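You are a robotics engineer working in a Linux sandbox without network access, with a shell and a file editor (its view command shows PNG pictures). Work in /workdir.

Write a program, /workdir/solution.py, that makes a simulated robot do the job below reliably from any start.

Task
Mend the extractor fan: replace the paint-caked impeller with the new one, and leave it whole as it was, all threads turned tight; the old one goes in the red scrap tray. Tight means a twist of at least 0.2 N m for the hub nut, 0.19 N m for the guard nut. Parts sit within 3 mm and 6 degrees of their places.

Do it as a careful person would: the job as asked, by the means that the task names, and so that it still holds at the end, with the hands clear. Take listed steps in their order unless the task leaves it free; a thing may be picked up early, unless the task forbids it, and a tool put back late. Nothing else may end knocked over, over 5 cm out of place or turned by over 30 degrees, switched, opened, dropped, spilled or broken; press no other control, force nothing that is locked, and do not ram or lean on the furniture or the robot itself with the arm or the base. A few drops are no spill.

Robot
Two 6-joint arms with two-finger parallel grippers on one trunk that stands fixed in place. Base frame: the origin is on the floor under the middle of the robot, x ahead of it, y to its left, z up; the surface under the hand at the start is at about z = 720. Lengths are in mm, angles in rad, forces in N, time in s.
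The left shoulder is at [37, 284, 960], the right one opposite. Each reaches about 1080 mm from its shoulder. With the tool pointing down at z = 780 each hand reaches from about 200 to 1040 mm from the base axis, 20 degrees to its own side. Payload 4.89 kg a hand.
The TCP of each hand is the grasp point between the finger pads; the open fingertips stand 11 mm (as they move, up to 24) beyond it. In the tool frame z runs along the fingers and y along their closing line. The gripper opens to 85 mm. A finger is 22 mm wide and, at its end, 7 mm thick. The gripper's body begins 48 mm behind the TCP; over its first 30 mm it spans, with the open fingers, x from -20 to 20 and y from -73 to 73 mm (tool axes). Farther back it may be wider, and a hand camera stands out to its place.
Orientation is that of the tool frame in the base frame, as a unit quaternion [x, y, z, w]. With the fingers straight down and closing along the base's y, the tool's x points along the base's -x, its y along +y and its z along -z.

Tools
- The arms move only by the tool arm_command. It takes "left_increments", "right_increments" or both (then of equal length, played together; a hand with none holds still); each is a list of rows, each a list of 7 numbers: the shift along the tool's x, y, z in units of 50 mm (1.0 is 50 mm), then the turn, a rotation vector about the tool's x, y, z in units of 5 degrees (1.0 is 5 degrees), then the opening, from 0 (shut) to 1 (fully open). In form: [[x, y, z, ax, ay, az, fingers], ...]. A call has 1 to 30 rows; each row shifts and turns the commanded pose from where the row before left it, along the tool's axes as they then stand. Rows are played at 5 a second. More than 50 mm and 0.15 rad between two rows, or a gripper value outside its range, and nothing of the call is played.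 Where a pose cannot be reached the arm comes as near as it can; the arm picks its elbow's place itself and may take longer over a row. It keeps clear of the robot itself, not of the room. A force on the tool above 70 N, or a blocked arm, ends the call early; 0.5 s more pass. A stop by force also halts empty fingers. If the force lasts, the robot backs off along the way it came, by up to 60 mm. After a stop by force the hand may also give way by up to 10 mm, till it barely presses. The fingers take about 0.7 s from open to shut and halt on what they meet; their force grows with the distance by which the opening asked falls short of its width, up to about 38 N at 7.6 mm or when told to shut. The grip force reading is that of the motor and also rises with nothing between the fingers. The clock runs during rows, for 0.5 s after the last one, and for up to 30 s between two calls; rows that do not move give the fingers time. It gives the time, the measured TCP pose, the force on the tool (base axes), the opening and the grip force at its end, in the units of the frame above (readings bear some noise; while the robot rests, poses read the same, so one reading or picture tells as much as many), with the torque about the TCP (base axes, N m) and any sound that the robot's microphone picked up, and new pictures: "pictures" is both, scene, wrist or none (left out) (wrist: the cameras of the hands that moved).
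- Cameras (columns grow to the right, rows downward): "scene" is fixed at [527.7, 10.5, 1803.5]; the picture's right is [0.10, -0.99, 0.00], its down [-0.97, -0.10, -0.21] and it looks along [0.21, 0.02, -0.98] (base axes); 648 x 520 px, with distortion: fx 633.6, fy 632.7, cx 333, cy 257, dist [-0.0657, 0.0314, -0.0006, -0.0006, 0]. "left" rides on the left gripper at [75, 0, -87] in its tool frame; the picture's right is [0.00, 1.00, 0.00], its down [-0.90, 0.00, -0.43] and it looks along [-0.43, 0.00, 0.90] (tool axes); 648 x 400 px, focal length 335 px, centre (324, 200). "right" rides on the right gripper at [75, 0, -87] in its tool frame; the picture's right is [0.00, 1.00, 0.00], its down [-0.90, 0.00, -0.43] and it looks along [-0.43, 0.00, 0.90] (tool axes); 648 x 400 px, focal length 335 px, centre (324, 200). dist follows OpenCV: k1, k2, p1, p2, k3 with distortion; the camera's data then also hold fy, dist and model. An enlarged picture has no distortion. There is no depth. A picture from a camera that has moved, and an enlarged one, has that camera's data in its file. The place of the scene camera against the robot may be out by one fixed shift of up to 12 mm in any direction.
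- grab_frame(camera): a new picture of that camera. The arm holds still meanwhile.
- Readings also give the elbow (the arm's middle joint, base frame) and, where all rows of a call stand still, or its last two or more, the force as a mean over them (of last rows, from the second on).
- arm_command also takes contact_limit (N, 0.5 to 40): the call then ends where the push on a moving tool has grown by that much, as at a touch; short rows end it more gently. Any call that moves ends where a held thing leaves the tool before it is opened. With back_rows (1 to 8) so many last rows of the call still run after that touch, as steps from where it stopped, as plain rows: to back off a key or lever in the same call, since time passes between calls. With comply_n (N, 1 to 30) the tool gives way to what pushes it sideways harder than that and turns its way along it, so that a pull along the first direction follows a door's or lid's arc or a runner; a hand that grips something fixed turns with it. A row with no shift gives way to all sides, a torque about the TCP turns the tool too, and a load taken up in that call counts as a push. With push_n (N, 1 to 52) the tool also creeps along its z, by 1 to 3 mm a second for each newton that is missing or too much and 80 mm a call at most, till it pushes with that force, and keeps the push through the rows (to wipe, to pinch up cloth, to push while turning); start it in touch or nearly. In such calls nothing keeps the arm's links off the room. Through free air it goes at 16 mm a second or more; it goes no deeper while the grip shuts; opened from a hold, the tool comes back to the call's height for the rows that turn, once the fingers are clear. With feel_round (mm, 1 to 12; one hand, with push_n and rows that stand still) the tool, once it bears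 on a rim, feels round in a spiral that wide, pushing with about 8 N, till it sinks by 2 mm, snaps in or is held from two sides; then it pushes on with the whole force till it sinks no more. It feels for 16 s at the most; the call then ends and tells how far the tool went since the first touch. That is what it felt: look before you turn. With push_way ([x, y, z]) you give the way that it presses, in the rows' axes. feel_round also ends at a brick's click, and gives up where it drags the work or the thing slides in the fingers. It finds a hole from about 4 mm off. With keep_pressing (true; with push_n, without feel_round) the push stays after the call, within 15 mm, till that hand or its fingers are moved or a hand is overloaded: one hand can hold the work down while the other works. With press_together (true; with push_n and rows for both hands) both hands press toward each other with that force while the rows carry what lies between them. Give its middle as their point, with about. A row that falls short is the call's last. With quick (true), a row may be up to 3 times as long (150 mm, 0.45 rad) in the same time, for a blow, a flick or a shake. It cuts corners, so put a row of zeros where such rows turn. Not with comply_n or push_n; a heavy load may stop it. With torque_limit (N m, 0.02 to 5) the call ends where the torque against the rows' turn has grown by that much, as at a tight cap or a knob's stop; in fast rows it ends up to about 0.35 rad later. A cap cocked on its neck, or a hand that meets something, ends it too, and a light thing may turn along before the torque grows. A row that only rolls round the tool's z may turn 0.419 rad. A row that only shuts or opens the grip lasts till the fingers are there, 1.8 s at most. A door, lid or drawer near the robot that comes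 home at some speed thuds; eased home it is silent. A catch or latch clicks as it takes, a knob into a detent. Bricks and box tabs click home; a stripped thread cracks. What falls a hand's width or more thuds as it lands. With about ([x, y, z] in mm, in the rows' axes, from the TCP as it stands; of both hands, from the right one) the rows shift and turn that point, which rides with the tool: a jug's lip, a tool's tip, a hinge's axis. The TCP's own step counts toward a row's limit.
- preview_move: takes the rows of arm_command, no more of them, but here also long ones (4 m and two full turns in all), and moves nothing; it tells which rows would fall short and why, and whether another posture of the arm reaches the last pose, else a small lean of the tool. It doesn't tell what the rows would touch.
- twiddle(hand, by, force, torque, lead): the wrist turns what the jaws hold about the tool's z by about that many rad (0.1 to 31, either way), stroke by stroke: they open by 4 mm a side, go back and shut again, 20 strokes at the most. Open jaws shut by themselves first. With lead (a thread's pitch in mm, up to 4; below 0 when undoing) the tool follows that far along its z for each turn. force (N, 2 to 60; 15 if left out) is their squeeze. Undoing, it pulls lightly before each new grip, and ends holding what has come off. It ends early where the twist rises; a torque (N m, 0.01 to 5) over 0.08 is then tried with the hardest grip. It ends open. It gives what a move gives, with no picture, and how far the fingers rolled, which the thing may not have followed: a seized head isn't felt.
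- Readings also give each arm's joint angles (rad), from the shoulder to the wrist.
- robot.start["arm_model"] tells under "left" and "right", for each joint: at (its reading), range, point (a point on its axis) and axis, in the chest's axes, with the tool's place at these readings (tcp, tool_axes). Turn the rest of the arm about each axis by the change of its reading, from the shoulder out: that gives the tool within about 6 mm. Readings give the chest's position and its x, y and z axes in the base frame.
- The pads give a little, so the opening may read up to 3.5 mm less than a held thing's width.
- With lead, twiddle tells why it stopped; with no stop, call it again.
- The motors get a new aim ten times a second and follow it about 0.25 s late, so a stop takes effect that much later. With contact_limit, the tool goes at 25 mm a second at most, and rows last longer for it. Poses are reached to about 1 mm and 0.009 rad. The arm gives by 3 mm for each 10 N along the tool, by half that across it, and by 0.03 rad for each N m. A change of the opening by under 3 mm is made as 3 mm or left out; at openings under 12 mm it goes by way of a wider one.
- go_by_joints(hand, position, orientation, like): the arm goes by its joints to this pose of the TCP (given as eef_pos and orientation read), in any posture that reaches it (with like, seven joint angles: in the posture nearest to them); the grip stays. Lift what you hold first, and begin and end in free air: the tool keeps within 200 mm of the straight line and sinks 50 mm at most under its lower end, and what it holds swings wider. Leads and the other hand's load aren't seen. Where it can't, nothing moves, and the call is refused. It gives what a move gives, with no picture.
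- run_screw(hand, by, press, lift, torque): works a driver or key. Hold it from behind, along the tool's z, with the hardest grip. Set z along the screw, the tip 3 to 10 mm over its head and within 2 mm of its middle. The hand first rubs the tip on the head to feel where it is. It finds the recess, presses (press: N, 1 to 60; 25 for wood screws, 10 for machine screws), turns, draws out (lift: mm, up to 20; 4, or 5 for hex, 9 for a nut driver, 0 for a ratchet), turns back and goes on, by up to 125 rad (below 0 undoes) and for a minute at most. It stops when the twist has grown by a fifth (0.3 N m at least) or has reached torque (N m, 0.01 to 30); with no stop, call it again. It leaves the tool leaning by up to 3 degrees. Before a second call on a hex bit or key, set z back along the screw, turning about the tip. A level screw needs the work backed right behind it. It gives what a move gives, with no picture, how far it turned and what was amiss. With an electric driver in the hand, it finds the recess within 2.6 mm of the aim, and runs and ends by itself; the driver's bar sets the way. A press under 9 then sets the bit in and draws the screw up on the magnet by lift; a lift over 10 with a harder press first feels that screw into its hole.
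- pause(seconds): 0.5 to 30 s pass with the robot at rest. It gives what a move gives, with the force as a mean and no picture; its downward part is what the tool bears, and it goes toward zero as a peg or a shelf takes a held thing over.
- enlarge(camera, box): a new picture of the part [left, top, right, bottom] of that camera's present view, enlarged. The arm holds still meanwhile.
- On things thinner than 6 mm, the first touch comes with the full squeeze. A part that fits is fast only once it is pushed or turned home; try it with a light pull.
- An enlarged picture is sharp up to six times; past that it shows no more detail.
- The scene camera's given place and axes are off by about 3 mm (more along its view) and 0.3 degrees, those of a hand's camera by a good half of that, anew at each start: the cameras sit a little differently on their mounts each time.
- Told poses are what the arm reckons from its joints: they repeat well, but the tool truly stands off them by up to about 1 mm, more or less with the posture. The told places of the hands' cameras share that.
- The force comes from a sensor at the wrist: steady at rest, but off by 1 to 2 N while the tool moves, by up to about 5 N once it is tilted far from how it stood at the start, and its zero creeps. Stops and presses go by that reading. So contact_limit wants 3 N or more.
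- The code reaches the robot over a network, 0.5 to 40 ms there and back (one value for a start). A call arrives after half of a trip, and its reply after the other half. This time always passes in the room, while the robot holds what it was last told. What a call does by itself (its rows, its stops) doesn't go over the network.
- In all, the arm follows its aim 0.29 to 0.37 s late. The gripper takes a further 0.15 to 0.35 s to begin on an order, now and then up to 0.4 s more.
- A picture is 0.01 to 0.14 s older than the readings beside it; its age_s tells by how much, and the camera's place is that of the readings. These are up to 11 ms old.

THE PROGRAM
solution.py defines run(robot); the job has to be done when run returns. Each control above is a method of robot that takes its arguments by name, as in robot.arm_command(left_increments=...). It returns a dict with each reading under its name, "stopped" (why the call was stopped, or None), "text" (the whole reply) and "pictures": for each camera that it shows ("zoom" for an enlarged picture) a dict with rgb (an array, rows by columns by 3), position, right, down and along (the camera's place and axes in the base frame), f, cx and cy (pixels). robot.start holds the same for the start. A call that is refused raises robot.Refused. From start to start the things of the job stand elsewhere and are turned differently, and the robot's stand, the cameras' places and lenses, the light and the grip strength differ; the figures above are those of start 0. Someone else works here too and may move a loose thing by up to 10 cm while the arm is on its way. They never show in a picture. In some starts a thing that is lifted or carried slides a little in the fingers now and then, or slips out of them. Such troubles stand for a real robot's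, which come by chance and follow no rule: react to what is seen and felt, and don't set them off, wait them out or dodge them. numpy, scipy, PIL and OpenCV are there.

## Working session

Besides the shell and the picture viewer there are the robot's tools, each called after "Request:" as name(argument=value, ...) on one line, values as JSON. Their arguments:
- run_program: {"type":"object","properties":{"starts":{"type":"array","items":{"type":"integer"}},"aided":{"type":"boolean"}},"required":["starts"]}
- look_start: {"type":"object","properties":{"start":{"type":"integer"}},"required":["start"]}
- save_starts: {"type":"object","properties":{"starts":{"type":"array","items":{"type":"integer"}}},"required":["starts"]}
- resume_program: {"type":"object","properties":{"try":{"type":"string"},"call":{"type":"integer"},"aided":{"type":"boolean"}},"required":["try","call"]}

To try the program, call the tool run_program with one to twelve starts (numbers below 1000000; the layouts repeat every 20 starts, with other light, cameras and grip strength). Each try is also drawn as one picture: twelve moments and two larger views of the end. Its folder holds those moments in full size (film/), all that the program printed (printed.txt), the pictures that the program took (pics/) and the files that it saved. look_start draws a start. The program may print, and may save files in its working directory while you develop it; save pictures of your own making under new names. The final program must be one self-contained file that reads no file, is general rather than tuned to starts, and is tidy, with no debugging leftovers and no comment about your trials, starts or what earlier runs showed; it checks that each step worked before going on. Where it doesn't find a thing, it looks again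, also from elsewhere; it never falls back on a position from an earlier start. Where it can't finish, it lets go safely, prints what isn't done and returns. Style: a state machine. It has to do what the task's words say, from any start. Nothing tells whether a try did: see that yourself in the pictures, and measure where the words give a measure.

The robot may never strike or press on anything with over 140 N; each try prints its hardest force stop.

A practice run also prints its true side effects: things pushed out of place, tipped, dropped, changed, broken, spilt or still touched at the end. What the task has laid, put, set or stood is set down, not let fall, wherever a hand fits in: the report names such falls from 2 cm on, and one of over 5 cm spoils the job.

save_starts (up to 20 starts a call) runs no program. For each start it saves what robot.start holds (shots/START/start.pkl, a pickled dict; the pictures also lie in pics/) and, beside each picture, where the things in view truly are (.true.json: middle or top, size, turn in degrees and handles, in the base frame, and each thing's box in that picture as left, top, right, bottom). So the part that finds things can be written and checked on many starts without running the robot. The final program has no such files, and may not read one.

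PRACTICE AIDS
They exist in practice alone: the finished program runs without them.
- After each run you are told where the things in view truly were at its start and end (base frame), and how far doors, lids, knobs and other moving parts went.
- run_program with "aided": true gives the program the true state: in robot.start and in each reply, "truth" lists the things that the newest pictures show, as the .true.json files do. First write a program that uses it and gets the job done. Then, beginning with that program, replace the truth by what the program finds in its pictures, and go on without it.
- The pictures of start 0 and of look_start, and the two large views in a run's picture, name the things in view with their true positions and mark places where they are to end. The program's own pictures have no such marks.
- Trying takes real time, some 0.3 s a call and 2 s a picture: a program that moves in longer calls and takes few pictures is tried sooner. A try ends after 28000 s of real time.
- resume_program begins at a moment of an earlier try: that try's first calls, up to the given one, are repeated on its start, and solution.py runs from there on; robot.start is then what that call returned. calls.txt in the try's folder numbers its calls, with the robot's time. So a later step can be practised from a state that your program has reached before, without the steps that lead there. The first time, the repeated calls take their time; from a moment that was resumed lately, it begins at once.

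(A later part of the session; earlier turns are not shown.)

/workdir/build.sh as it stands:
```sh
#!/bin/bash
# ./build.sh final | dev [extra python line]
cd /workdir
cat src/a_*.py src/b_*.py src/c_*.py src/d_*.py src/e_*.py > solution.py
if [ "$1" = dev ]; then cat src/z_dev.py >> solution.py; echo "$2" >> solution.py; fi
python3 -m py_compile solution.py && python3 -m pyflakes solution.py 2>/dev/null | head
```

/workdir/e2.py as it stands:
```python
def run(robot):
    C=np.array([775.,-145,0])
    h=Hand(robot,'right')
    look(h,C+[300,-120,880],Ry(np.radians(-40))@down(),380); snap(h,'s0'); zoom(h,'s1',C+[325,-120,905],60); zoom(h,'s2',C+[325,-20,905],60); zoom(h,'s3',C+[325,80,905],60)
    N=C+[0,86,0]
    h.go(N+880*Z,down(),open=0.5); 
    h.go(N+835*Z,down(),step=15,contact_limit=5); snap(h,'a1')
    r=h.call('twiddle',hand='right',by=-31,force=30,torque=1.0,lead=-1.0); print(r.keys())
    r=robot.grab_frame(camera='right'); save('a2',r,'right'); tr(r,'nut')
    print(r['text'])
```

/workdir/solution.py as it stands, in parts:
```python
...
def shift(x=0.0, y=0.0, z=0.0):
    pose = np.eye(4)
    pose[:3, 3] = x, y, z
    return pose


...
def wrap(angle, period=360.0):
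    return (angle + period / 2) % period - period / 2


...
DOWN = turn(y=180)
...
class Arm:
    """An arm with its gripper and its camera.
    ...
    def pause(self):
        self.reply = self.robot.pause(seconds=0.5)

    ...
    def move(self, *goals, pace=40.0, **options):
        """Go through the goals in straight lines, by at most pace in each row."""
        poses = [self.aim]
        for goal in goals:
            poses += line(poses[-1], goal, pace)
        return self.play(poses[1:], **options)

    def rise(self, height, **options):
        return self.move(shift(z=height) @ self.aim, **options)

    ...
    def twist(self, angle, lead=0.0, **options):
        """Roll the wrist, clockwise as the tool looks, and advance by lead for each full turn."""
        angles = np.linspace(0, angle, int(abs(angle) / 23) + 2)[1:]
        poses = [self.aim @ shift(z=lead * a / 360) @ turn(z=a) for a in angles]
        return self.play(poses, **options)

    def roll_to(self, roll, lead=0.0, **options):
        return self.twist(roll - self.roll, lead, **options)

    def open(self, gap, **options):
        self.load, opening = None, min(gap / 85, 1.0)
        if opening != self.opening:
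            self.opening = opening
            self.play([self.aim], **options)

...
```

View /workdir/my/end_051.png

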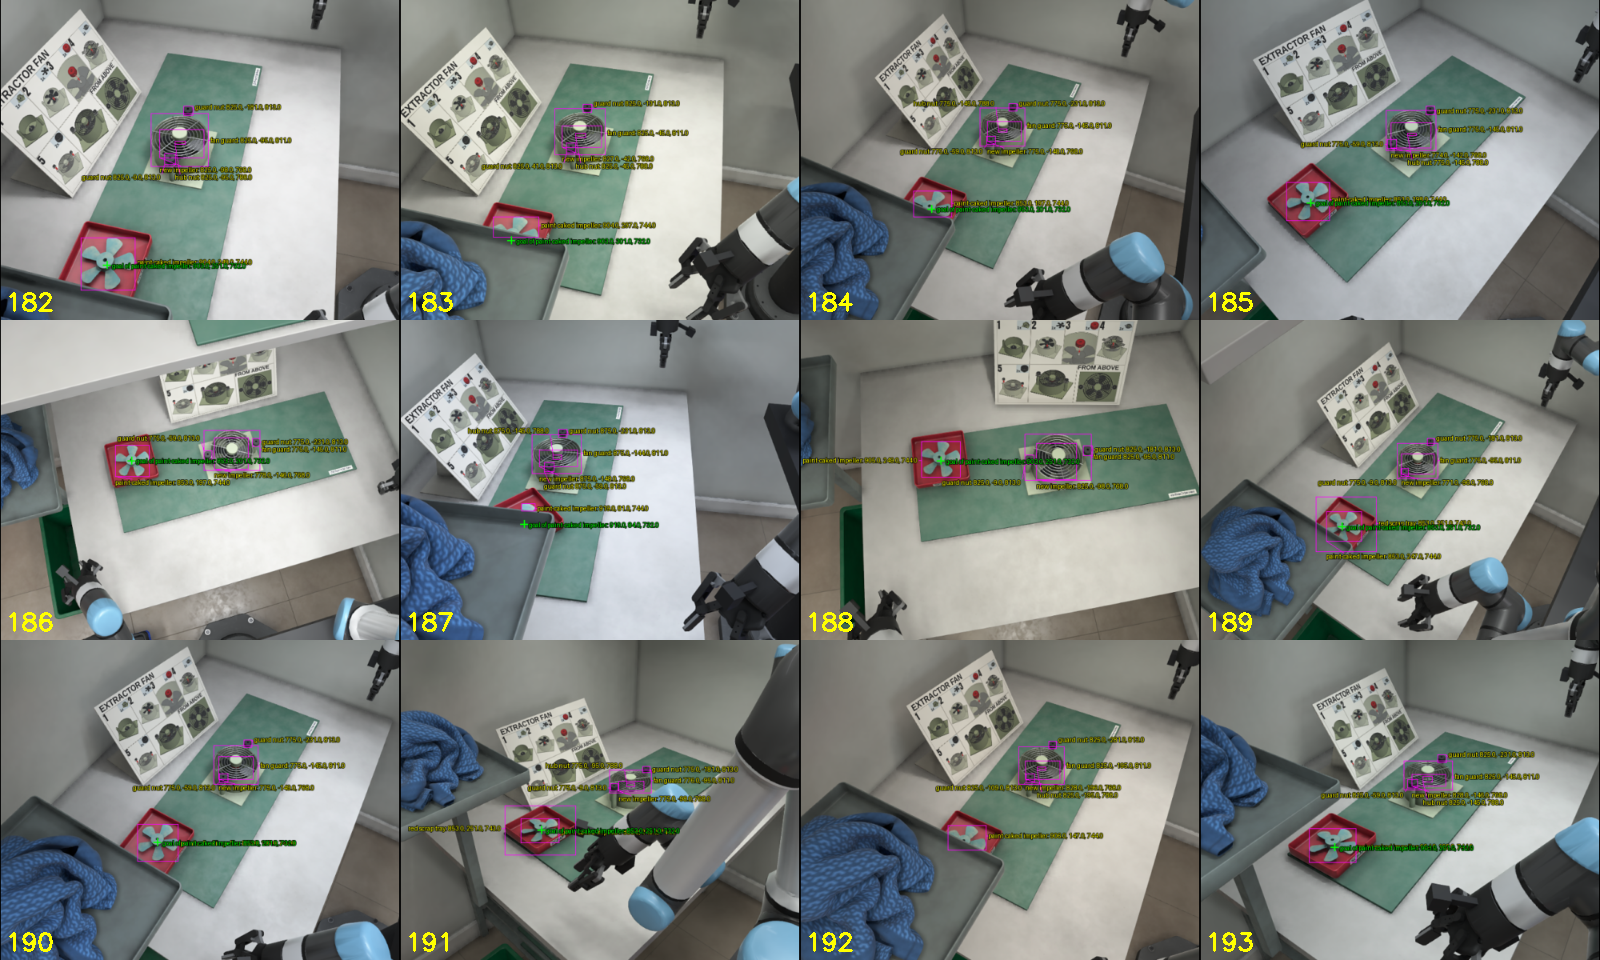

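Request:
run_program(starts=[194,195,196,197,198,199,160,162,164,165,166,167])

```text
start 194: the program ran to its end; ended at 1101 s after 701 calls; force stops 0; side effects: none; picture: runs/052_start194/film.png
truly, at the start (base frame, mm): new impeller middle [646.0, 202.0, 738.0], turned -51.0 degrees; fan guard middle [825.0, -95.0, 811.0], turned -90.0 degrees; hub nut middle [825.0, -95.0, 788.0], turned -90.0 degrees; guard nut middle [825.0, -9.0, 813.0], turned -90.0 degrees; guard nut middle [825.0, -181.0, 813.0], turned -90.0 degrees; paint-caked impeller middle [825.0, -98.0, 768.0], turned -90.0 degrees; fan scrap top [903.0, 251.0, 732.0], turned -90.0 degrees; fan housing middle [825.0, -95.0, 770.0], turned -90.0 degrees; extractor fan board middle [825.0, -95.0, 724.0], turned -90.0 degrees; red scrap tray middle [903.0, 251.0, 743.0], turned -90.0 degrees
truly, at the end (base frame, mm): new impeller middle [828.0, -96.0, 768.0], turned -18.0 degrees; fan guard middle [826.0, -95.0, 811.0], turned -90.0 degrees; hub nut middle [825.0, -95.0, 788.0], turned -172.0 degrees; guard nut middle [825.0, -9.0, 813.0], turned -175.0 degrees; guard nut middle [825.0, -181.0, 813.0], turned 174.0 degrees; paint-caked impeller middle [904.0, 248.0, 744.0], turned -90.0 degrees; fan scrap top [903.0, 251.0, 732.0], turned -90.0 degrees
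The hub nut is tightened to 0.35 N m.
The first guard nut is tightened to 0.38 N m.
The second guard nut is tightened to 0.42 N m.
The fan is mended.

start 195: the program ran to its end; ended at 1144 s after 711 calls; force stops 0; side effects: none; picture: runs/052_start195/film.png
truly, at the start (base frame, mm): new impeller middle [702.0, 300.0, 740.0], turned -99.0 degrees; fan guard middle [825.0, -95.0, 811.0], turned -90.0 degrees; hub nut middle [825.0, -95.0, 788.0], turned -90.0 degrees; guard nut middle [825.0, -9.0, 813.0], turned -90.0 degrees; guard nut middle [825.0, -181.0, 813.0], turned -90.0 degrees; paint-caked impeller middle [825.0, -98.0, 768.0], turned -90.0 degrees; fan scrap top [903.0, 251.0, 732.0], turned -90.0 degrees; red scrap tray middle [903.0, 251.0, 743.0], turned -90.0 degrees; fan housing middle [825.0, -95.0, 770.0], turned -90.0 degrees; extractor fan board middle [825.0, -95.0, 724.0], turned -90.0 degrees
truly, at the end (base frame, mm): new impeller middle [825.0, -98.0, 768.0], turned -91.0 degrees; fan guard middle [825.0, -95.0, 811.0], turned -90.0 degrees; guard nut middle [825.0, -9.0, 813.0], turned -177.0 degrees; guard nut middle [825.0, -181.0, 813.0], turned 176.0 degrees; paint-caked impeller middle [903.0, 247.0, 744.0], turned -89.0 degrees; fan scrap top [903.0, 251.0, 732.0], turned -90.0 degrees
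The hub nut is tightened to 0.39 N m.
The first guard nut is tightened to 0.41 N m.
The second guard nut is tightened to 0.37 N m.
The fan is mended.

start 196: the program ran to its end; ended at 1186 s after 736 calls; force stops 0; side effects: none; picture: runs/052_start196/film.png
truly, at the start (base frame, mm): new impeller middle [722.0, 247.0, 740.0], turned -17.0 degrees; fan guard middle [825.0, -145.0, 811.0], turned -90.0 degrees; hub nut middle [825.0, -145.0, 788.0], turned -90.0 degrees; guard nut middle [825.0, -59.0, 813.0], turned -90.0 degrees; guard nut middle [825.0, -231.0, 813.0], turned -90.0 degrees; paint-caked impeller middle [825.0, -148.0, 768.0], turned -90.0 degrees; fan scrap top [903.0, 201.0, 732.0], turned -90.0 degrees; red scrap tray middle [903.0, 201.0, 743.0], turned -90.0 degrees; fan housing middle [825.0, -145.0, 770.0], turned -90.0 degrees
truly, at the end (base frame, mm): new impeller middle [828.0, -145.0, 768.0], turned -18.0 degrees; fan guard middle [825.0, -145.0, 811.0], turned -90.0 degrees; hub nut middle [825.0, -145.0, 788.0], turned -174.0 degrees; guard nut middle [825.0, -59.0, 813.0], turned 178.0 degrees; guard nut middle [825.0, -231.0, 813.0], turned 171.0 degrees; paint-caked impeller middle [904.0, 198.0, 744.0], turned -90.0 degrees; fan scrap top [903.0, 201.0, 732.0], turned -90.0 degrees
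While trying to put on the new impeller: the new impeller does not sit right.
The hub nut is tightened to 0.36 N m.
The first guard nut is tightened to 0.40 N m.
The second guard nut is tightened to 0.38 N m.
The fan is mended.

start 197: the program ran to its end; ended at 1118 s after 695 calls; force stops 0; side effects: none; picture: runs/052_start197/film.png
truly, at the start (base frame, mm): new impeller middle [695.0, 90.0, 740.0], turned 159.0 degrees; fan guard middle [825.0, -195.0, 811.0], turned -90.0 degrees; hub nut middle [825.0, -195.0, 788.0], turned -90.0 degrees; guard nut middle [825.0, -109.0, 813.0], turned -90.0 degrees; guard nut middle [825.0, -281.0, 813.0], turned -90.0 degrees; paint-caked impeller middle [825.0, -198.0, 768.0], turned -90.0 degrees; fan scrap top [903.0, 151.0, 732.0], turned -90.0 degrees; red scrap tray middle [903.0, 151.0, 743.0], turned -90.0 degrees; fan housing middle [825.0, -195.0, 770.0], turned -90.0 degrees
truly, at the end (base frame, mm): new impeller middle [823.0, -192.0, 768.0], turned 126.0 degrees; fan guard middle [825.0, -195.0, 811.0], turned -90.0 degrees; guard nut middle [825.0, -109.0, 813.0], turned 178.0 degrees; guard nut middle [825.0, -281.0, 813.0], turned 168.0 degrees; paint-caked impeller middle [903.0, 147.0, 744.0], turned -90.0 degrees; fan scrap top [903.0, 151.0, 732.0], turned -90.0 degrees
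The hub nut is tightened to 0.35 N m.
The first guard nut is tightened to 0.43 N m.
The second guard nut is tightened to 0.40 N m.
The fan is mended.

start 198: the program ran to its end; ended at 1185 s after 754 calls; force stops 0; side effects: none; picture: runs/052_start198/film.png
truly, at the start (base frame, mm): new impeller middle [601.0, 230.0, 738.0], turned 93.0 degrees; fan guard middle [775.0, -145.0, 811.0], turned -90.0 degrees; hub nut middle [775.0, -145.0, 788.0], turned -90.0 degrees; guard nut middle [775.0, -59.0, 813.0], turned -90.0 degrees; guard nut middle [775.0, -231.0, 813.0], turned -90.0 degrees; paint-caked impeller middle [775.0, -148.0, 768.0], turned -90.0 degrees; fan scrap top [853.0, 201.0, 732.0], turned -90.0 degrees; red scrap tray middle [853.0, 201.0, 743.0], turned -90.0 degrees; fan housing middle [775.0, -145.0, 770.0], turned -90.0 degrees; extractor fan board middle [775.0, -145.0, 724.0], turned -90.0 degrees
truly, at the end (base frame, mm): new impeller middle [773.0, -142.0, 768.0], turned 126.0 degrees; fan guard middle [775.0, -144.0, 811.0], turned -90.0 degrees; hub nut middle [775.0, -145.0, 788.0], turned -149.0 degrees; guard nut middle [775.0, -59.0, 813.0], turned -180.0 degrees; guard nut middle [775.0, -231.0, 813.0], turned 159.0 degrees; paint-caked impeller middle [854.0, 198.0, 744.0], turned -90.0 degrees; fan scrap top [853.0, 201.0, 732.0], turned -90.0 degrees
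While trying to fetch the new impeller: the new impeller slipped out of the fingers.
The hub nut is tightened to 0.35 N m.
While trying to put on the guard: the guard slipped out of the fingers.
The first guard nut is tightened to 0.40 N m.
The second guard nut is tightened to 0.38 N m.
The fan is mended.

start 199: the program ran to its end; ended at 1173 s after 724 calls; force stops 0; side effects: none; picture: runs/052_start199/film.png
truly, at the start (base frame, mm): new impeller middle [672.0, 168.0, 740.0], turned 104.0 degrees; fan guard middle [775.0, -145.0, 811.0], turned -90.0 degrees; hub nut middle [775.0, -145.0, 788.0], turned -90.0 degrees; guard nut middle [775.0, -59.0, 813.0], turned -90.0 degrees; guard nut middle [775.0, -231.0, 813.0], turned -90.0 degrees; paint-caked impeller middle [775.0, -148.0, 768.0], turned -90.0 degrees; fan scrap top [853.0, 201.0, 732.0], turned -90.0 degrees; fan housing middle [775.0, -145.0, 770.0], turned -90.0 degrees; extractor fan board middle [775.0, -145.0, 724.0], turned -90.0 degrees; red scrap tray middle [853.0, 201.0, 743.0], turned -90.0 degrees
truly, at the end (base frame, mm): new impeller middle [773.0, -142.0, 768.0], turned 126.0 degrees; fan guard middle [775.0, -145.0, 811.0], turned -90.0 degrees; hub nut middle [775.0, -145.0, 788.0], turned 115.0 degrees; guard nut middle [775.0, -59.0, 813.0], turned 169.0 degrees; guard nut middle [775.0, -231.0, 813.0], turned -167.0 degrees; paint-caked impeller middle [853.0, 197.0, 744.0], turned -90.0 degrees; fan scrap top [853.0, 201.0, 732.0], turned -90.0 degrees
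While trying to tighten the hub nut: the hub nut slipped out of the fingers.
The hub nut is tightened to 0.39 N m.
The first guard nut is tightened to 0.33 N m.
The second guard nut is tightened to 0.36 N m.
The fan is mended.

start 160: the program ran to its end; ended at 1147 s after 693 calls; force stops 0; side effects: none; picture: runs/052_start160/film.png
truly, at the start (base frame, mm): new impeller middle [703.0, 179.0, 740.0], turned 105.0 degrees; fan guard middle [825.0, -95.0, 811.0], turned -90.0 degrees; hub nut middle [825.0, -95.0, 788.0], turned -90.0 degrees; guard nut middle [825.0, -9.0, 813.0], turned -90.0 degrees; guard nut middle [825.0, -181.0, 813.0], turned -90.0 degrees; paint-caked impeller middle [825.0, -98.0, 768.0], turned -90.0 degrees; fan scrap top [903.0, 251.0, 732.0], turned -90.0 degrees; fan housing middle [825.0, -95.0, 770.0], turned -90.0 degrees; extractor fan board middle [825.0, -95.0, 724.0], turned -90.0 degrees
truly, at the end (base frame, mm): new impeller middle [823.0, -92.0, 768.0], turned 126.0 degrees; fan guard middle [825.0, -95.0, 811.0], turned -90.0 degrees; guard nut middle [825.0, -9.0, 813.0], turned 166.0 degrees; guard nut middle [825.0, -181.0, 813.0], turned 177.0 degrees; paint-caked impeller middle [903.0, 247.0, 744.0], turned -90.0 degrees; fan scrap top [903.0, 251.0, 732.0], turned -90.0 degrees
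The hub nut is tightened to 0.35 N m.
The first guard nut is tightened to 0.35 N m.
The second guard nut is tightened to 0.34 N m.
The fan is mended.

start 162: the program ran to its end; ended at 1120 s after 703 calls; force stops 0; side effects: none; picture: runs/052_start162/film.png
truly, at the start (base frame, mm): new impeller middle [699.0, 166.0, 740.0], turned -53.0 degrees; fan guard middle [825.0, -95.0, 811.0], turned -90.0 degrees; hub nut middle [825.0, -95.0, 788.0], turned -90.0 degrees; guard nut middle [825.0, -9.0, 813.0], turned -90.0 degrees; guard nut middle [825.0, -181.0, 813.0], turned -90.0 degrees; paint-caked impeller middle [825.0, -98.0, 768.0], turned -90.0 degrees; fan scrap top [903.0, 251.0, 732.0], turned -90.0 degrees; red scrap tray middle [903.0, 251.0, 743.0], turned -90.0 degrees
truly, at the end (base frame, mm): new impeller middle [825.0, -99.0, 768.0], turned -90.0 degrees; fan guard middle [826.0, -95.0, 811.0], turned -90.0 degrees; guard nut middle [825.0, -9.0, 813.0], turned -86.0 degrees; guard nut middle [825.0, -181.0, 813.0], turned 179.0 degrees; paint-caked impeller middle [903.0, 247.0, 744.0], turned -90.0 degrees; fan scrap top [903.0, 251.0, 732.0], turned -90.0 degrees
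The hub nut is tightened to 0.34 N m.
The first guard nut is tightened to 0.34 N m.
The second guard nut is tightened to 0.35 N m.
The fan is mended.

start 164: the program ran to its end; ended at 1116 s after 691 calls; force stops 0; side effects: none; picture: runs/052_start164/film.png
truly, at the start (base frame, mm): new impeller middle [632.0, 289.0, 740.0], turned -125.0 degrees; fan guard middle [775.0, -145.0, 811.0], turned -90.0 degrees; hub nut middle [775.0, -145.0, 788.0], turned -90.0 degrees; guard nut middle [775.0, -59.0, 813.0], turned -90.0 degrees; guard nut middle [775.0, -231.0, 813.0], turned -90.0 degrees; paint-caked impeller middle [775.0, -148.0, 768.0], turned -90.0 degrees; fan scrap top [853.0, 201.0, 732.0], turned -90.0 degrees; red scrap tray middle [853.0, 201.0, 743.0], turned -90.0 degrees; fan housing middle [775.0, -145.0, 770.0], turned -90.0 degrees; extractor fan board middle [775.0, -145.0, 724.0], turned -90.0 degrees
truly, at the end (base frame, mm): new impeller middle [775.0, -148.0, 768.0], turned -90.0 degrees; fan guard middle [774.0, -145.0, 811.0], turned -90.0 degrees; guard nut middle [775.0, -59.0, 813.0], turned -178.0 degrees; guard nut middle [774.0, -231.0, 813.0], turned 173.0 degrees; paint-caked impeller middle [854.0, 197.0, 744.0], turned -90.0 degrees; fan scrap top [853.0, 201.0, 732.0], turned -90.0 degrees
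The hub nut is tightened to 0.35 N m.
The first guard nut is tightened to 0.37 N m.
The second guard nut is tightened to 0.34 N m.
The fan is mended.

start 165: the program ran to its end; ended at 1142 s after 709 calls; force stops 0; side effects: none; picture: runs/052_start165/film.png
truly, at the start (base frame, mm): new impeller middle [630.0, 143.0, 740.0], turned 158.0 degrees; fan guard middle [775.0, -145.0, 811.0], turned -90.0 degrees; hub nut middle [775.0, -145.0, 788.0], turned -90.0 degrees; guard nut middle [775.0, -59.0, 813.0], turned -90.0 degrees; guard nut middle [775.0, -231.0, 813.0], turned -90.0 degrees; paint-caked impeller middle [775.0, -148.0, 768.0], turned -90.0 degrees; fan scrap top [853.0, 201.0, 732.0], turned -90.0 degrees; fan housing middle [775.0, -145.0, 770.0], turned -90.0 degrees; extractor fan board middle [775.0, -145.0, 724.0], turned -90.0 degrees; red scrap tray middle [853.0, 201.0, 743.0], turned -90.0 degrees
truly, at the end (base frame, mm): new impeller middle [772.0, -142.0, 768.0], turned 126.0 degrees; fan guard middle [774.0, -146.0, 811.0], turned -90.0 degrees; hub nut middle [775.0, -145.0, 788.0], turned -179.0 degrees; guard nut middle [775.0, -59.0, 813.0], turned -177.0 degrees; guard nut middle [774.0, -231.0, 813.0], turned 172.0 degrees; paint-caked impeller middle [853.0, 198.0, 744.0], turned -89.0 degrees; fan scrap top [853.0, 201.0, 732.0], turned -90.0 degrees
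The hub nut is tightened to 0.40 N m.
The first guard nut is tightened to 0.39 N m.
The second guard nut is tightened to 0.39 N m.
The fan is mended.

start 166: the program ran to its end; ended at 1115 s after 703 calls; force stops 0; side effects: none; picture: runs/052_start166/film.png
truly, at the start (base frame, mm): new impeller middle [639.0, 203.0, 740.0], turned 12.0 degrees; fan guard middle [775.0, -145.0, 811.0], turned -90.0 degrees; hub nut middle [775.0, -145.0, 788.0], turned -90.0 degrees; guard nut middle [775.0, -59.0, 813.0], turned -90.0 degrees; guard nut middle [775.0, -231.0, 813.0], turned -90.0 degrees; paint-caked impeller middle [775.0, -148.0, 768.0], turned -90.0 degrees; fan scrap top [853.0, 201.0, 732.0], turned -90.0 degrees; red scrap tray middle [853.0, 201.0, 743.0], turned -90.0 degrees; fan housing middle [775.0, -145.0, 770.0], turned -90.0 degrees; extractor fan board middle [775.0, -145.0, 724.0], turned -90.0 degrees
truly, at the end (base frame, mm): new impeller middle [778.0, -146.0, 768.0], turned -18.0 degrees; fan guard middle [775.0, -145.0, 811.0], turned -90.0 degrees; guard nut middle [775.0, -59.0, 813.0], turned -176.0 degrees; guard nut middle [775.0, -231.0, 813.0], turned 169.0 degrees; paint-caked impeller middle [854.0, 197.0, 744.0], turned -90.0 degrees; fan scrap top [853.0, 201.0, 732.0], turned -90.0 degrees
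The hub nut is tightened to 0.34 N m.
The first guard nut is tightened to 0.35 N m.
The second guard nut is tightened to 0.37 N m.
The fan is mended.

start 167: the program ran to its end; ended at 1140 s after 719 calls; force stops 0; side effects: none; picture: runs/052_start167/film.png
truly, at the start (base frame, mm): new impeller middle [685.0, 230.0, 734.0], turned -98.0 degrees; fan guard middle [875.0, -145.0, 811.0], turned -90.0 degrees; hub nut middle [875.0, -145.0, 788.0], turned -90.0 degrees; guard nut middle [875.0, -59.0, 813.0], turned -90.0 degrees; guard nut middle [875.0, -231.0, 813.0], turned -90.0 degrees; paint-caked impeller middle [875.0, -148.0, 768.0], turned -90.0 degrees; fan scrap top [919.0, 84.0, 732.0], turned 46.0 degrees; red scrap tray middle [919.0, 84.0, 743.0], turned 46.0 degrees; fan housing middle [875.0, -145.0, 770.0], turned -90.0 degrees
truly, at the end (base frame, mm): new impeller middle [875.0, -148.0, 768.0], turned -90.0 degrees; fan guard middle [875.0, -145.0, 811.0], turned -90.0 degrees; guard nut middle [875.0, -59.0, 813.0], turned 174.0 degrees; guard nut middle [875.0, -231.0, 813.0], turned 174.0 degrees; paint-caked impeller middle [919.0, 81.0, 744.0], turned -90.0 degrees; fan scrap top [919.0, 84.0, 732.0], turned 46.0 degrees
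While trying to tighten the hub nut: the fingers did not get round the hub nut.
The hub nut is tightened to 0.34 N m.
The first guard nut is tightened to 0.43 N m.
The second guard nut is tightened to 0.36 N m.
The fan is mended.
```

```bash
cd /workdir && tail -3 runs/052_start162/calls.txt && cat src/a_*.py src/b_*.py src/c_*.py src/d_*.py src/e_*.py > solution.py && cat >> solution.py <<'E'

def run(robot):
    robot.start['pictures'] = {c: robot.grab_frame(camera=c)['pictures'][c] for c in ('left', 'right')}
    robot.start.update({k: v for k, v in robot.pause(seconds=.5).items() if k != 'pictures'})
    robot.start.setdefault('arm_model', {'right': {'point': [[60, -420, 0]]}, 'left': {'point': [[60, 420, 0]]}})
    arm = Arm(robot, 'right', DOWN, 0)
    def truth():
        return [(o['centre'], o.get('yaw')) for o in arm.reply.get('truth') or [] if o['name'] == 'guard nut']
    for y in (-9, -181):
        arm.open(46)
        arm.move(shift(825, y, 900) @ DOWN)
        arm.roll_to(-100)
        arm.rise(834.8 - 900, pace=4, contact_limit=4)
        arm.pause(); zero = arm.torque
        arm.open(0, comply_n=1)
        out = []
        for k in range(16):
            arm.twist(3); arm.pause()
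            out.append('%.2f/%s' % (arm.torque - zero, [t[1] for t in truth() if abs(t[0][1] - y) < 5]))
            if arm.torque - zero > .55: break
        print(y, arm.gap, ' '.join(out))
        arm.open(46); arm.rise(60)
E
```

```text
701 1116.3 s pause
702 1116.3 s enlarge
703 1120.3 s arm_command
```

Request:
resume_program(try="052_start162", call=703, aided=true)

```text
start 162: the program ran to its end; ended at 1210 s after 82 calls; force stops 0; side effects: none; picture: runs/053_start162/film.png
truly, at the start (base frame, mm): new impeller middle [699.0, 166.0, 740.0], turned -53.0 degrees; fan guard middle [825.0, -95.0, 811.0], turned -90.0 degrees; hub nut middle [825.0, -95.0, 788.0], turned -90.0 degrees; guard nut middle [825.0, -9.0, 813.0], turned -90.0 degrees; guard nut middle [825.0, -181.0, 813.0], turned -90.0 degrees; paint-caked impeller middle [825.0, -98.0, 768.0], turned -90.0 degrees; fan scrap top [903.0, 251.0, 732.0], turned -90.0 degrees; red scrap tray middle [903.0, 251.0, 743.0], turned -90.0 degrees
truly, at the end (base frame, mm): new impeller middle [825.0, -99.0, 768.0], turned -91.0 degrees; fan guard middle [826.0, -95.0, 811.0], turned -90.0 degrees; hub nut middle [825.0, -95.0, 788.0], turned -171.0 degrees; guard nut middle [825.0, -9.0, 813.0], turned -105.0 degrees; guard nut middle [824.0, -181.0, 813.0], turned 154.0 degrees; paint-caked impeller middle [903.0, 247.0, 744.0], turned -90.0 degrees; fan scrap top [903.0, 251.0, 732.0], turned -90.0 degrees; fan housing middle [825.0, -95.0, 770.0], turned -90.0 degrees; extractor fan board middle [825.0, -95.0, 724.0], turned -90.0 degrees; leaflet middle [1133.0, -119.0, 853.0], turned -96.0 degrees
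-9 25.9 0.17/[-86.0] 0.30/[-88.0] 0.30/[-90.0] 0.36/[-93.0] 0.35/[-95.0] 0.42/[-98.0] 0.46/[-100.0] 0.46/[-102.0] 0.31/[-102.0] 0.24/[-103.0] 0.36/[-103.0] 0.46/[-104.0] 0.29/[-104.0] 0.22/[-105.0] 0.12/[-105.0] 0.23/[-105.0]
-181 25.9 0.28/[176.0] 0.23/[173.0] 0.34/[170.0] 0.37/[167.0] 0.39/[164.0] 0.37/[162.0] 0.48/[159.0] 0.36/[157.0] 0.35/[156.0] 0.29/[156.0] 0.36/[155.0] 0.33/[155.0] 0.25/[154.0] 0.25/[154.0] 0.27/[154.0] 0.19/[154.0]
```

```bash
cd /workdir && ls runs | sed 's/_start.*//' | sort | uniq -c | tr '\n' ' '; echo; for f in runs/046_start*/log.txt; do grep -c "T guard nut" $f; done | tr '\n' ' '; echo; grep -l "T guard nut" runs/0[234]*/log.txt | xargs grep -l "tighten" | tail -30 | tr '\n' ' '; ls exp; grep -l "twist\|torque" e*.py exp/* t*.py 2>/dev/null
```

```text
      1 002       1 003       1 004       1 005       1 006       1 007       1 008       1 009       1 010       1 011       1 012       1 013       1 014       1 015       1 016       3 017      12 018       2 019       1 020       1 021      12 022       1 023       1 024       1 025       1 026      12 027      12 028       1 029      12 030      12 036      12 037      12 038      12 039      12 040      12 041       1 042      12 043       8 044       1 045      12 046      12 047       1 048       1 049       6 050      12 051      12 052       1 053 
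0 0 0 0 0 0 0 0 0 0 0 0 
runs/030_start84/log.txt runs/030_start85/log.txt runs/030_start86/log.txt runs/030_start87/log.txt runs/030_start89/log.txt runs/030_start90/log.txt runs/036_start204/log.txt runs/036_start213/log.txt runs/036_start221/log.txt runs/036_start228/log.txt runs/036_start229/log.txt runs/036_start236/log.txt runs/036_start237/log.txt runs/036_start243/log.txt runs/036_start244/log.txt runs/036_start262/log.txt runs/036_start289/log.txt runs/036_start88/log.txt runs/037_start100/log.txt runs/037_start101/log.txt runs/037_start102/log.txt runs/037_start91/log.txt runs/037_start92/log.txt runs/037_start93/log.txt runs/037_start94/log.txt runs/037_start95/log.txt runs/037_start96/log.txt runs/037_start97/log.txt runs/037_start98/log.txt runs/037_start99/log.txt audit.py
cal2.py
cal3.py
cal4.py
e1.py
e2.py
e3.py
regress.py
tilt1.py
tilt2.py
e2.py
e3.py
e8.py
exp/audit.py
exp/e1.py
exp/e2.py
```

```bash
cd /workdir && cat exp/audit.py | head -50; echo ------; cat exp/e2.py | head -40; ls -la exp/audit.py; for r in 019 020 021 023 024 025 026 029 042 045; do echo "== $r"; head -c 700 runs/${r}_*/printed.txt; done
```

```text
RESUME = {'x': 1}
def _audit_states(self):
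    a, b = self.guard_nuts
    def probe(nut):
        self.visit_housing(); self.pick(self.right, nut); arm = self.right
        best = None
        # find the flats: narrowest gap
        for k in range(4):
            arm.open(nut.width + 13); arm.twist(11); z = arm.torque; arm.shut_on(nut)
            if best is None or arm.gap < best[0]: best = arm.gap, arm.roll
        arm.open(nut.width + 13); arm.roll_to(best[1]); arm.pause(); z = arm.torque; arm.shut_on(nut)
        out = []
        for k in range(5):
            arm.twist(2); arm.pause(); out.append(round(arm.torque - z, 2))
        print(nut.name, 'gap', arm.gap, 'twist while turning on by 2 deg steps:', out)
    def off(nut):
        self.unscrew(nut); self.put_aside(self.right)
    return [('fan', self.survey_fan), ('p', partial(probe, a)), ('r', partial(self.release, self.right)), ('p', partial(probe, b)), ('o', partial(off, b)),
            ('o', partial(self.take_off_nut, a)), ('g', self.take_off_guard), ('p', partial(probe, self.hub_nut))]
Repair.states = _audit_states
------
import numpy as np
from scipy.spatial.transform import Rotation as R
np.set_printoptions(suppress=True, precision=2, linewidth=200)
def run(robot):
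    S = {}
    def show(tag, r):
        S['r'] = r
        q = R.from_quat(r['right_orientation']).as_matrix()
        t = [(o['centre'][2], o.get('yaw')) for o in r.get('truth') or [] if o['name'] in ('hub nut',)]
        print(tag, 't=%.1f' % r['clock'], r['right_eef_pos'], np.degrees(q[:2, 2]), 'F', r['right_contact_force'], 'Tz', r['right_wrist_torque'][2], 'gap', r['right_finger_gap'],
              'j6 %.0f' % np.degrees(r['right_joint angles'][-1]), (r['stopped'] or '')[:40], t)
        return r
    def cmd(tag, rows, **o):
        try: return show(tag + str(list(o)), robot.arm_command(right_increments=rows, pictures='none', **o))
        except robot.Refused as e: print('REFUSED', tag, e)
    def roll(a, g, dz=0, **o):
        n = int(abs(a) / 23) + 1
        z = np.diff(np.linspace(0, dz, n + 1).round(1))
        return cmd('roll %d' % a, [[0, 0, float(d) / 50, 0, 0, a / n / 5, g] for d in z], **o)
    j6 = lambda: np.degrees(S['r']['right_joint angles'][-1])
    G = 39 / 85
    show('start', robot.start)
    if not roll(315, 0, .9, push_n=5, comply_n=1): roll(315, 0, .9, push_n=5)
    for k in range(2): cmd('pull', [[0, 0, -1 / 50, 0, 0, 0, 0]] * 8, contact_limit=4)
    def regrip():
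        z = S['r']['right_eef_pos'][2]
        cmd('open', [[0] * 6 + [G]])
        roll(45 * np.trunc(1.02 * (-157.5 - j6()) / 45), G, S['r']['right_eef_pos'][2] - z)
        cmd('shut', [[0] * 6 + [0]], comply_n=1)
    for k in range(9):
        regrip()
        r = roll(315, 0, .9, comply_n=1, torque_limit=.12) or roll(315, 0, .9, torque_limit=.12)
        if r['stopped']: break
    regrip()
    T = [0, 0]
    while len(T) < 20 and np.mean(T[-3:]) < .3:
        T.append(roll(4, 0)['right_wrist_torque'][2])
    cmd('open', [[0] * 6 + [G]])
    show('pause', robot.pause(seconds=10))
    cmd('shut', [[0] * 6 + [0]], comply_n=1)
-rw-r--r-- 1 agent agent 1095 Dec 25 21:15 exp/audit.py
== 019
==> runs/019_start0/printed.txt <==
While trying to put on the guard: the fingers did not get round the guard.
The fan is mended.

==> runs/019_start3/printed.txt <==
The fan is mended.
== 020
start t=77.2 [826.1, -8.4, 834.0] zaxis [ 0.11 -0.23] F [0.3, 0.3, 0.9] T [-0.02, 0.05, 0.01] gap 46.4 j6 19  [[825.0, -9.0, 813.0], [825.0, -181.0, 813.0], [825.0, -95.0, 770.0]]
shut comply t=79.4 [826.2, -9.0, 834.3] zaxis [ 0.11 -0.46] F [0.3, -0.5, 0.4] T [0.04, 0.04, 0.0] gap 25.9 j6 19  [[825.0, -9.0, 813.0], [825.0, -181.0, 813.0], [825.0, -95.0, 770.0]]
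open t=80.6 [826.2, -9.1, 834.4] zaxis [ 0.11 -0.23] F [0.2, -0.2, 0.7] T [0.05, 0.04, 0.0] gap 38.9 j6 19  [[825.0, -9.0, 813.0], [825.0, -181.0, 813.0], [825.0, -95.0, 770.0]]
roll 90 {} t=82.0 [826.2, -9.2, 834.2] zaxis [-0.32 -0.16] F [0.0, 0.1, 0.7] T [0.0, -0.01, 0.0] gap 38.9 j6 109  [[825.0, -9.0, 813.0], [825.0, -181.0, 813.== 021
start t=751.9 [827.6, -93.5, 815.5] [0.24 0.1 ] F [-0.1, 0.3, 1.5] Tz 0.0 gap 28.1 j6 -158 stopped in row 5 (right hand): the force [(795.0, 128.0)]
roll 315['push_n', 'comply_n'] t=755.8 [826.8, -95.1, 814.2] [-0.25  0.4 ] F [-1.4, 0.3, 4.6] Tz 0.02 gap 27.5 j6 158  [(793.0, 179.0)]
pull['contact_limit'] t=757.4 [826.8, -95.0, 814.2] [-0.18  0.18] F [-1.1, 0.2, -0.5] Tz -0.02 gap 27.5 j6 158 stopped in row 5 (right hand): the force [(793.0, 179.0)]
pull['contact_limit'] t=758.5 [826.8, -95.0, 814.2] [-0.43  0.22] F [0.3, 0.2, -0.3] Tz -0.03 gap 27.5 j6 158 stopped in row 3 (right hand): the force [(793.0, 179.0)]
open[] t=759.7 [826.8, -94.9, 814.3] [-0.43  0.22] F [-0.2, 0.1, 0.3] Tz -0.01== 023
The fan is mended.
== 024
While trying to tighten the hub nut: the first guard nut slipped out of the fingers.
Not done: tighten the hub nut.
== 025
While trying to tighten the hub nut: the fingers did not get round the first guard nut.
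While trying to tighten the hub nut: the fingers did not get round the first guard nut.
Not done: tighten the hub nut.
== 026
While trying to tighten the hub nut: the first guard nut slipped out of the fingers.
Not done: tighten the hub nut.
== 029
first guard nut gap 24.4 twist while turning on by 2 deg steps: [0.01, 0.12, 0.19, 0.15, 0.21]
second guard nut gap 24.4 twist while turning on by 2 deg steps: [0.21, 0.14, 0.26, 0.29, 0.3]
hub nut gap 26.0 twist while turning on by 2 deg steps: [0.23, 0.23, 0.28, 0.29, 0.36]
The fan is mended.
== 042
(480, 240, 900) [479.8 239.9 900.5] [  24.   11.    0.  138.  175.  125. -129.] [134.0, 380.1, 1376.9] [ 0.  0. -0.]
(480, 320, 900) [479.9 320.1 899.9] [  11.    9.    0.  146.  186.  119. -142.] [121.1, 401.1, 1380.0] [-0.  -0.1 -0.1]
(480, 400, 900) [479.7 400.3 899.9] [  -4.    7.    0.  151.  196.  110. -156.] [111.1, 417.0, 1381.9] [-0.2 -0.2 -0.1]
(470, 440, 900) [470.3 439.7 899.8] [ -13.    5.    0.  154.  199.  104. -163.] [101.0, 422.1, 1383.0] [-0.  -0.1 -0.1]
(500, 440, 900) [499.9 439.3 900.1] [ -12.    8.    0.  149.  197.  106. -162.] [123.0, 426.0, 1380.3] [ 0.2 -0.  -0.1]
(480, 400, 830) [479.6 399.4 830. ] [  -4.   26.    0.  152.  216.  110. -156.] [249.1, 426.2, 1341.2] == 045
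a [ 560. -265. 1089.] [-1. -0.  0.] [0.   0.17 0.99] [-0.    0.99 -0.17]
b [ 576. -250. 1089.] [-0.87 -0.5  -0.  ] [-0.08  0.14  0.99] [-0.49  0.85 -0.16]
c [ 562. -176. 1109.] [0.64 0.77 0.  ] [ 0.26 -0.22  0.94] [ 0.72 -0.61 -0.34]
```

```bash
cd /workdir && cat > exp/curve.py <<'E'

def run(robot):
    robot.start['pictures'] = {c: robot.grab_frame(camera=c)['pictures'][c] for c in ('left', 'right')}
    robot.start.update({k: v for k, v in robot.pause(seconds=.5).items() if k != 'pictures'})
    robot.start.setdefault('arm_model', {'right': {'point': [[60, -420, 0]]}, 'left': {'point': [[60, 420, 0]]}})
    arm = Arm(robot, 'right', DOWN, 0)
    def yaw(y):
        return [o.get('yaw') for o in arm.reply.get('truth') or [] if o['name'] == 'guard nut' and abs(o['centre'][1] - y) < 5][0]
    for y in (FY + 86, FY - 86):
        arm.open(46)
        arm.move(shift(FX, y, 900) @ DOWN)
        arm.roll_to(0)
        arm.rise(834.8 - 900, pace=4, contact_limit=4)
        zs = []
        for k in range(5): arm.pause(); zs.append(arm.torque)
        zero = np.mean(zs); y0 = yaw(y)
        arm.open(0, comply_n=1)
        print('nut', y, 'gap', arm.gap, 'yaw', y0, 'zeros', zs)
        for step, n in ((-3, 18), (3, 26)):
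            out = []
            for k in range(n):
                arm.twist(step); t = arm.torque - zero; a = wrap(y0 - yaw(y))
                out.append('%d:%.2f' % (a, t))
            print(' '.join(out))
        arm.open(46); arm.rise(60)
E
cat src/[a-e]_*.py exp/curve.py > solution.py; echo "FX, FY = 825, -95" >> solution.py
```

```text
(no output)
```

Request:
resume_program(try="052_start162", call=703, aided=true)

```text
start 162: the program crashed; ended at 1188 s after 67 calls; force stops 0; side effects: none; picture: runs/054_start162/film.png
truly, at the start (base frame, mm): new impeller middle [699.0, 166.0, 740.0], turned -53.0 degrees; fan guard middle [825.0, -95.0, 811.0], turned -90.0 degrees; hub nut middle [825.0, -95.0, 788.0], turned -90.0 degrees; guard nut middle [825.0, -9.0, 813.0], turned -90.0 degrees; guard nut middle [825.0, -181.0, 813.0], turned -90.0 degrees; paint-caked impeller middle [825.0, -98.0, 768.0], turned -90.0 degrees; fan scrap top [903.0, 251.0, 732.0], turned -90.0 degrees; red scrap tray middle [903.0, 251.0, 743.0], turned -90.0 degrees
truly, at the end (base frame, mm): new impeller middle [825.0, -99.0, 768.0], turned -90.0 degrees; fan guard middle [826.0, -96.0, 811.0], turned -90.0 degrees; hub nut middle [825.0, -95.0, 788.0], turned -171.0 degrees; guard nut middle [825.0, -9.0, 813.0], turned -103.0 degrees; guard nut middle [825.0, -181.0, 813.0], turned 179.0 degrees; paint-caked impeller middle [903.0, 247.0, 744.0], turned -90.0 degrees; fan scrap top [903.0, 251.0, 732.0], turned -90.0 degrees; fan housing middle [825.0, -95.0, 770.0], turned -90.0 degrees; extractor fan board middle [825.0, -95.0, 724.0], turned -90.0 degrees; leaflet middle [1133.0, -119.0, 853.0], turned -96.0 degrees
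nut -9 gap 24.8 yaw -86.0 zeros [0.07, 0.06, 0.06, 0.06, 0.07]
0:-0.02 0:-0.17 -1:-0.38 -3:-0.39 -6:-0.39 -9:-0.29 -12:-0.30 -15:-0.29 -18:-0.24 -21:-0.22 -24:-0.19 -27:-0.16 -30:-0.14 -34:-0.12 -37:-0.12 -39:-0.06 -43:-0.10 -45:-0.07
-43:0.02 -40:0.04 -37:0.05 -34:0.07 -31:0.08 -28:0.11 -25:0.12 -23:0.14 -20:0.15 -17:0.18 -14:0.16 -12:0.31 -9:0.32 -6:0.30 -4:0.32 -1:0.41 2:0.42 4:0.40 7:0.57 10:0.66 12:0.58 15:0.63 16:0.71 16:0.58 17:0.51 17:0.52
Traceback (most recent call last):
  File "solution.py", line 1212, in run
    zero = np.mean(zs); y0 = yaw(y)
                             ~~~^^^
  File "solution.py", line 1204, in yaw
    return [o.get('yaw') for o in arm.reply.get('truth') or [] if o['name'] == 'guard nut' and abs(o['centre'][1] - y) < 5][0]
           ~~~~~~~~~~~~~~~~~~~~~~~~~~~~~~~~~~~~~~~~~~~~~~~~~~~~~~~~~~~~~~~~~~~~~~~~~~~~~~~~~~~~~~~~~~~~~~~~~~~~~~~~~~~~~~~~^^^
IndexError: list index out of range
```

Request:
run_program(starts=[162], aided=true)

```text
start 162: the program ran to its end; ended at 108 s after 114 calls; force stops 0; side effects: none; picture: runs/055_start162/film.png
truly, at the start (base frame, mm): new impeller middle [699.0, 166.0, 740.0], turned -53.0 degrees; fan guard middle [825.0, -95.0, 811.0], turned -90.0 degrees; hub nut middle [825.0, -95.0, 788.0], turned -90.0 degrees; guard nut middle [825.0, -9.0, 813.0], turned -90.0 degrees; guard nut middle [825.0, -181.0, 813.0], turned -90.0 degrees; paint-caked impeller middle [825.0, -98.0, 768.0], turned -90.0 degrees; fan scrap top [903.0, 251.0, 732.0], turned -90.0 degrees; red scrap tray middle [903.0, 251.0, 743.0], turned -90.0 degrees
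truly, at the end (base frame, mm): new impeller middle [699.0, 166.0, 740.0], turned -53.0 degrees; fan guard middle [825.0, -95.0, 811.0], turned -90.0 degrees; hub nut middle [825.0, -95.0, 788.0], turned -90.0 degrees; guard nut middle [825.0, -9.0, 813.0], turned -115.0 degrees; guard nut middle [825.0, -181.0, 813.0], turned -113.0 degrees; paint-caked impeller middle [825.0, -98.0, 768.0], turned -90.0 degrees; fan scrap top [903.0, 251.0, 732.0], turned -90.0 degrees; fan housing middle [825.0, -95.0, 770.0], turned -90.0 degrees; extractor fan board middle [825.0, -95.0, 724.0], turned -90.0 degrees; leaflet middle [1133.0, -119.0, 853.0], turned -96.0 degrees; red scrap tray middle [903.0, 251.0, 743.0], turned -90.0 degrees
nut -9 gap 24.3 yaw -90.0 zeros [0.01, 0.02, 0.02, 0.02, 0.02]
-2:-0.07 -5:-0.05 -7:-0.04 -10:-0.06 -14:-0.03 -17:-0.03 -19:-0.05 -22:-0.04 -26:-0.04 -28:-0.03 -32:-0.02 -34:-0.03 -37:-0.02 -40:0.02 -43:-0.05 -46:-0.03 -49:-0.03 -52:-0.01
-49:0.02 -46:0.01 -43:0.01 -40:0.01 -37:0.00 -34:0.01 -31:0.01 -28:0.01 -25:0.03 -22:0.04 -19:0.02 -16:0.03 -13:0.04 -10:0.06 -7:0.05 -4:0.10 -1:0.09 2:0.11 5:0.12 8:0.16 11:0.18 14:0.23 17:0.28 19:0.19 22:0.30 25:0.28
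nut -181 gap 25.7 yaw -90.0 zeros [0.03, 0.03, 0.02, 0.03, 0.02]
-3:-0.11 -6:-0.11 -9:-0.10 -12:-0.07 -15:-0.05 -18:-0.08 -21:-0.06 -23:-0.04 -27:-0.05 -29:-0.04 -33:-0.02 -35:-0.04 -39:-0.03 -42:-0.03 -45:-0.05 -47:-0.03 -51:-0.04 -53:-0.02
-51:0.00 -48:0.00 -45:0.01 -42:0.01 -39:-0.01 -36:0.01 -33:0.01 -30:0.01 -26:0.03 -24:0.00 -21:0.01 -18:0.02 -15:0.05 -11:0.06 -8:-0.02 -6:0.08 -3:0.13 0:0.03 3:0.17 6:0.15 9:0.09 12:0.16 15:0.12 18:0.17 20:0.30 23:0.31
```

```bash
cd /workdir && ./build.sh dev "LAST = 'put on the new impeller'" && echo ok
```

```text
ok
```

Request:
run_program(starts=[176,196], aided=true)

```text
start 176: the program ran to its end; ended at 697 s after 429 calls; force stops 0; side effects: none; picture: runs/056_start176/film.png
truly, at the start (base frame, mm): new impeller middle [722.0, 247.0, 740.0], turned -17.0 degrees; fan guard middle [825.0, -145.0, 811.0], turned -90.0 degrees; hub nut middle [825.0, -145.0, 788.0], turned -90.0 degrees; guard nut middle [825.0, -59.0, 813.0], turned -90.0 degrees; guard nut middle [825.0, -231.0, 813.0], turned -90.0 degrees; paint-caked impeller middle [825.0, -148.0, 768.0], turned -90.0 degrees; fan scrap top [903.0, 201.0, 732.0], turned -90.0 degrees; fan housing middle [825.0, -145.0, 770.0], turned -90.0 degrees; extractor fan board middle [825.0, -145.0, 724.0], turned -90.0 degrees; red scrap tray middle [903.0, 201.0, 743.0], turned -90.0 degrees
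truly, at the end (base frame, mm): new impeller middle [829.0, -147.0, 768.0], turned -18.0 degrees; fan guard middle [826.0, -435.0, 737.0], turned -90.0 degrees; hub nut middle [554.0, -245.0, 728.0], turned 135.0 degrees; guard nut middle [555.0, -360.0, 728.0], turned 135.0 degrees; guard nut middle [554.0, -475.0, 728.0], turned 135.0 degrees; paint-caked impeller middle [903.0, 197.0, 744.0], turned -90.0 degrees; fan scrap top [903.0, 201.0, 732.0], turned -90.0 degrees; fan housing middle [825.0, -145.0, 770.0], turned -90.0 degrees; extractor fan board middle [825.0, -145.0, 724.0], turned -90.0 degrees; leaflet middle [1148.0, -84.0, 853.0], turned -96.0 degrees; red scrap tray middle [903.0, 201.0, 743.0], turned -90.0 degrees
While trying to put on the new impeller: the new impeller does not sit right.
The fan is mended.

start 196: the program ran to its end; ended at 705 s after 429 calls; force stops 0; side effects: none; picture: runs/056_start196/film.png
truly, at the start (base frame, mm): new impeller middle [722.0, 247.0, 740.0], turned -17.0 degrees; fan guard middle [825.0, -145.0, 811.0], turned -90.0 degrees; hub nut middle [825.0, -145.0, 788.0], turned -90.0 degrees; guard nut middle [825.0, -59.0, 813.0], turned -90.0 degrees; guard nut middle [825.0, -231.0, 813.0], turned -90.0 degrees; paint-caked impeller middle [825.0, -148.0, 768.0], turned -90.0 degrees; fan scrap top [903.0, 201.0, 732.0], turned -90.0 degrees; red scrap tray middle [903.0, 201.0, 743.0], turned -90.0 degrees; fan housing middle [825.0, -145.0, 770.0], turned -90.0 degrees
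truly, at the end (base frame, mm): new impeller middle [828.0, -146.0, 768.0], turned -18.0 degrees; fan guard middle [826.0, -434.0, 737.0], turned -90.0 degrees; hub nut middle [555.0, -245.0, 728.0], turned 134.0 degrees; guard nut middle [554.0, -360.0, 728.0], turned 134.0 degrees; guard nut middle [555.0, -474.0, 728.0], turned 135.0 degrees; paint-caked impeller middle [903.0, 197.0, 744.0], turned -90.0 degrees; fan scrap top [903.0, 201.0, 732.0], turned -90.0 degrees; fan housing middle [825.0, -145.0, 770.0], turned -90.0 degrees; extractor fan board middle [825.0, -145.0, 724.0], turned -90.0 degrees; leaflet middle [1148.0, -84.0, 853.0], turned -96.0 degrees; red scrap tray middle [903.0, 201.0, 743.0], turned -90.0 degrees
While trying to put on the new impeller: the new impeller does not sit right.
The fan is mended.
```

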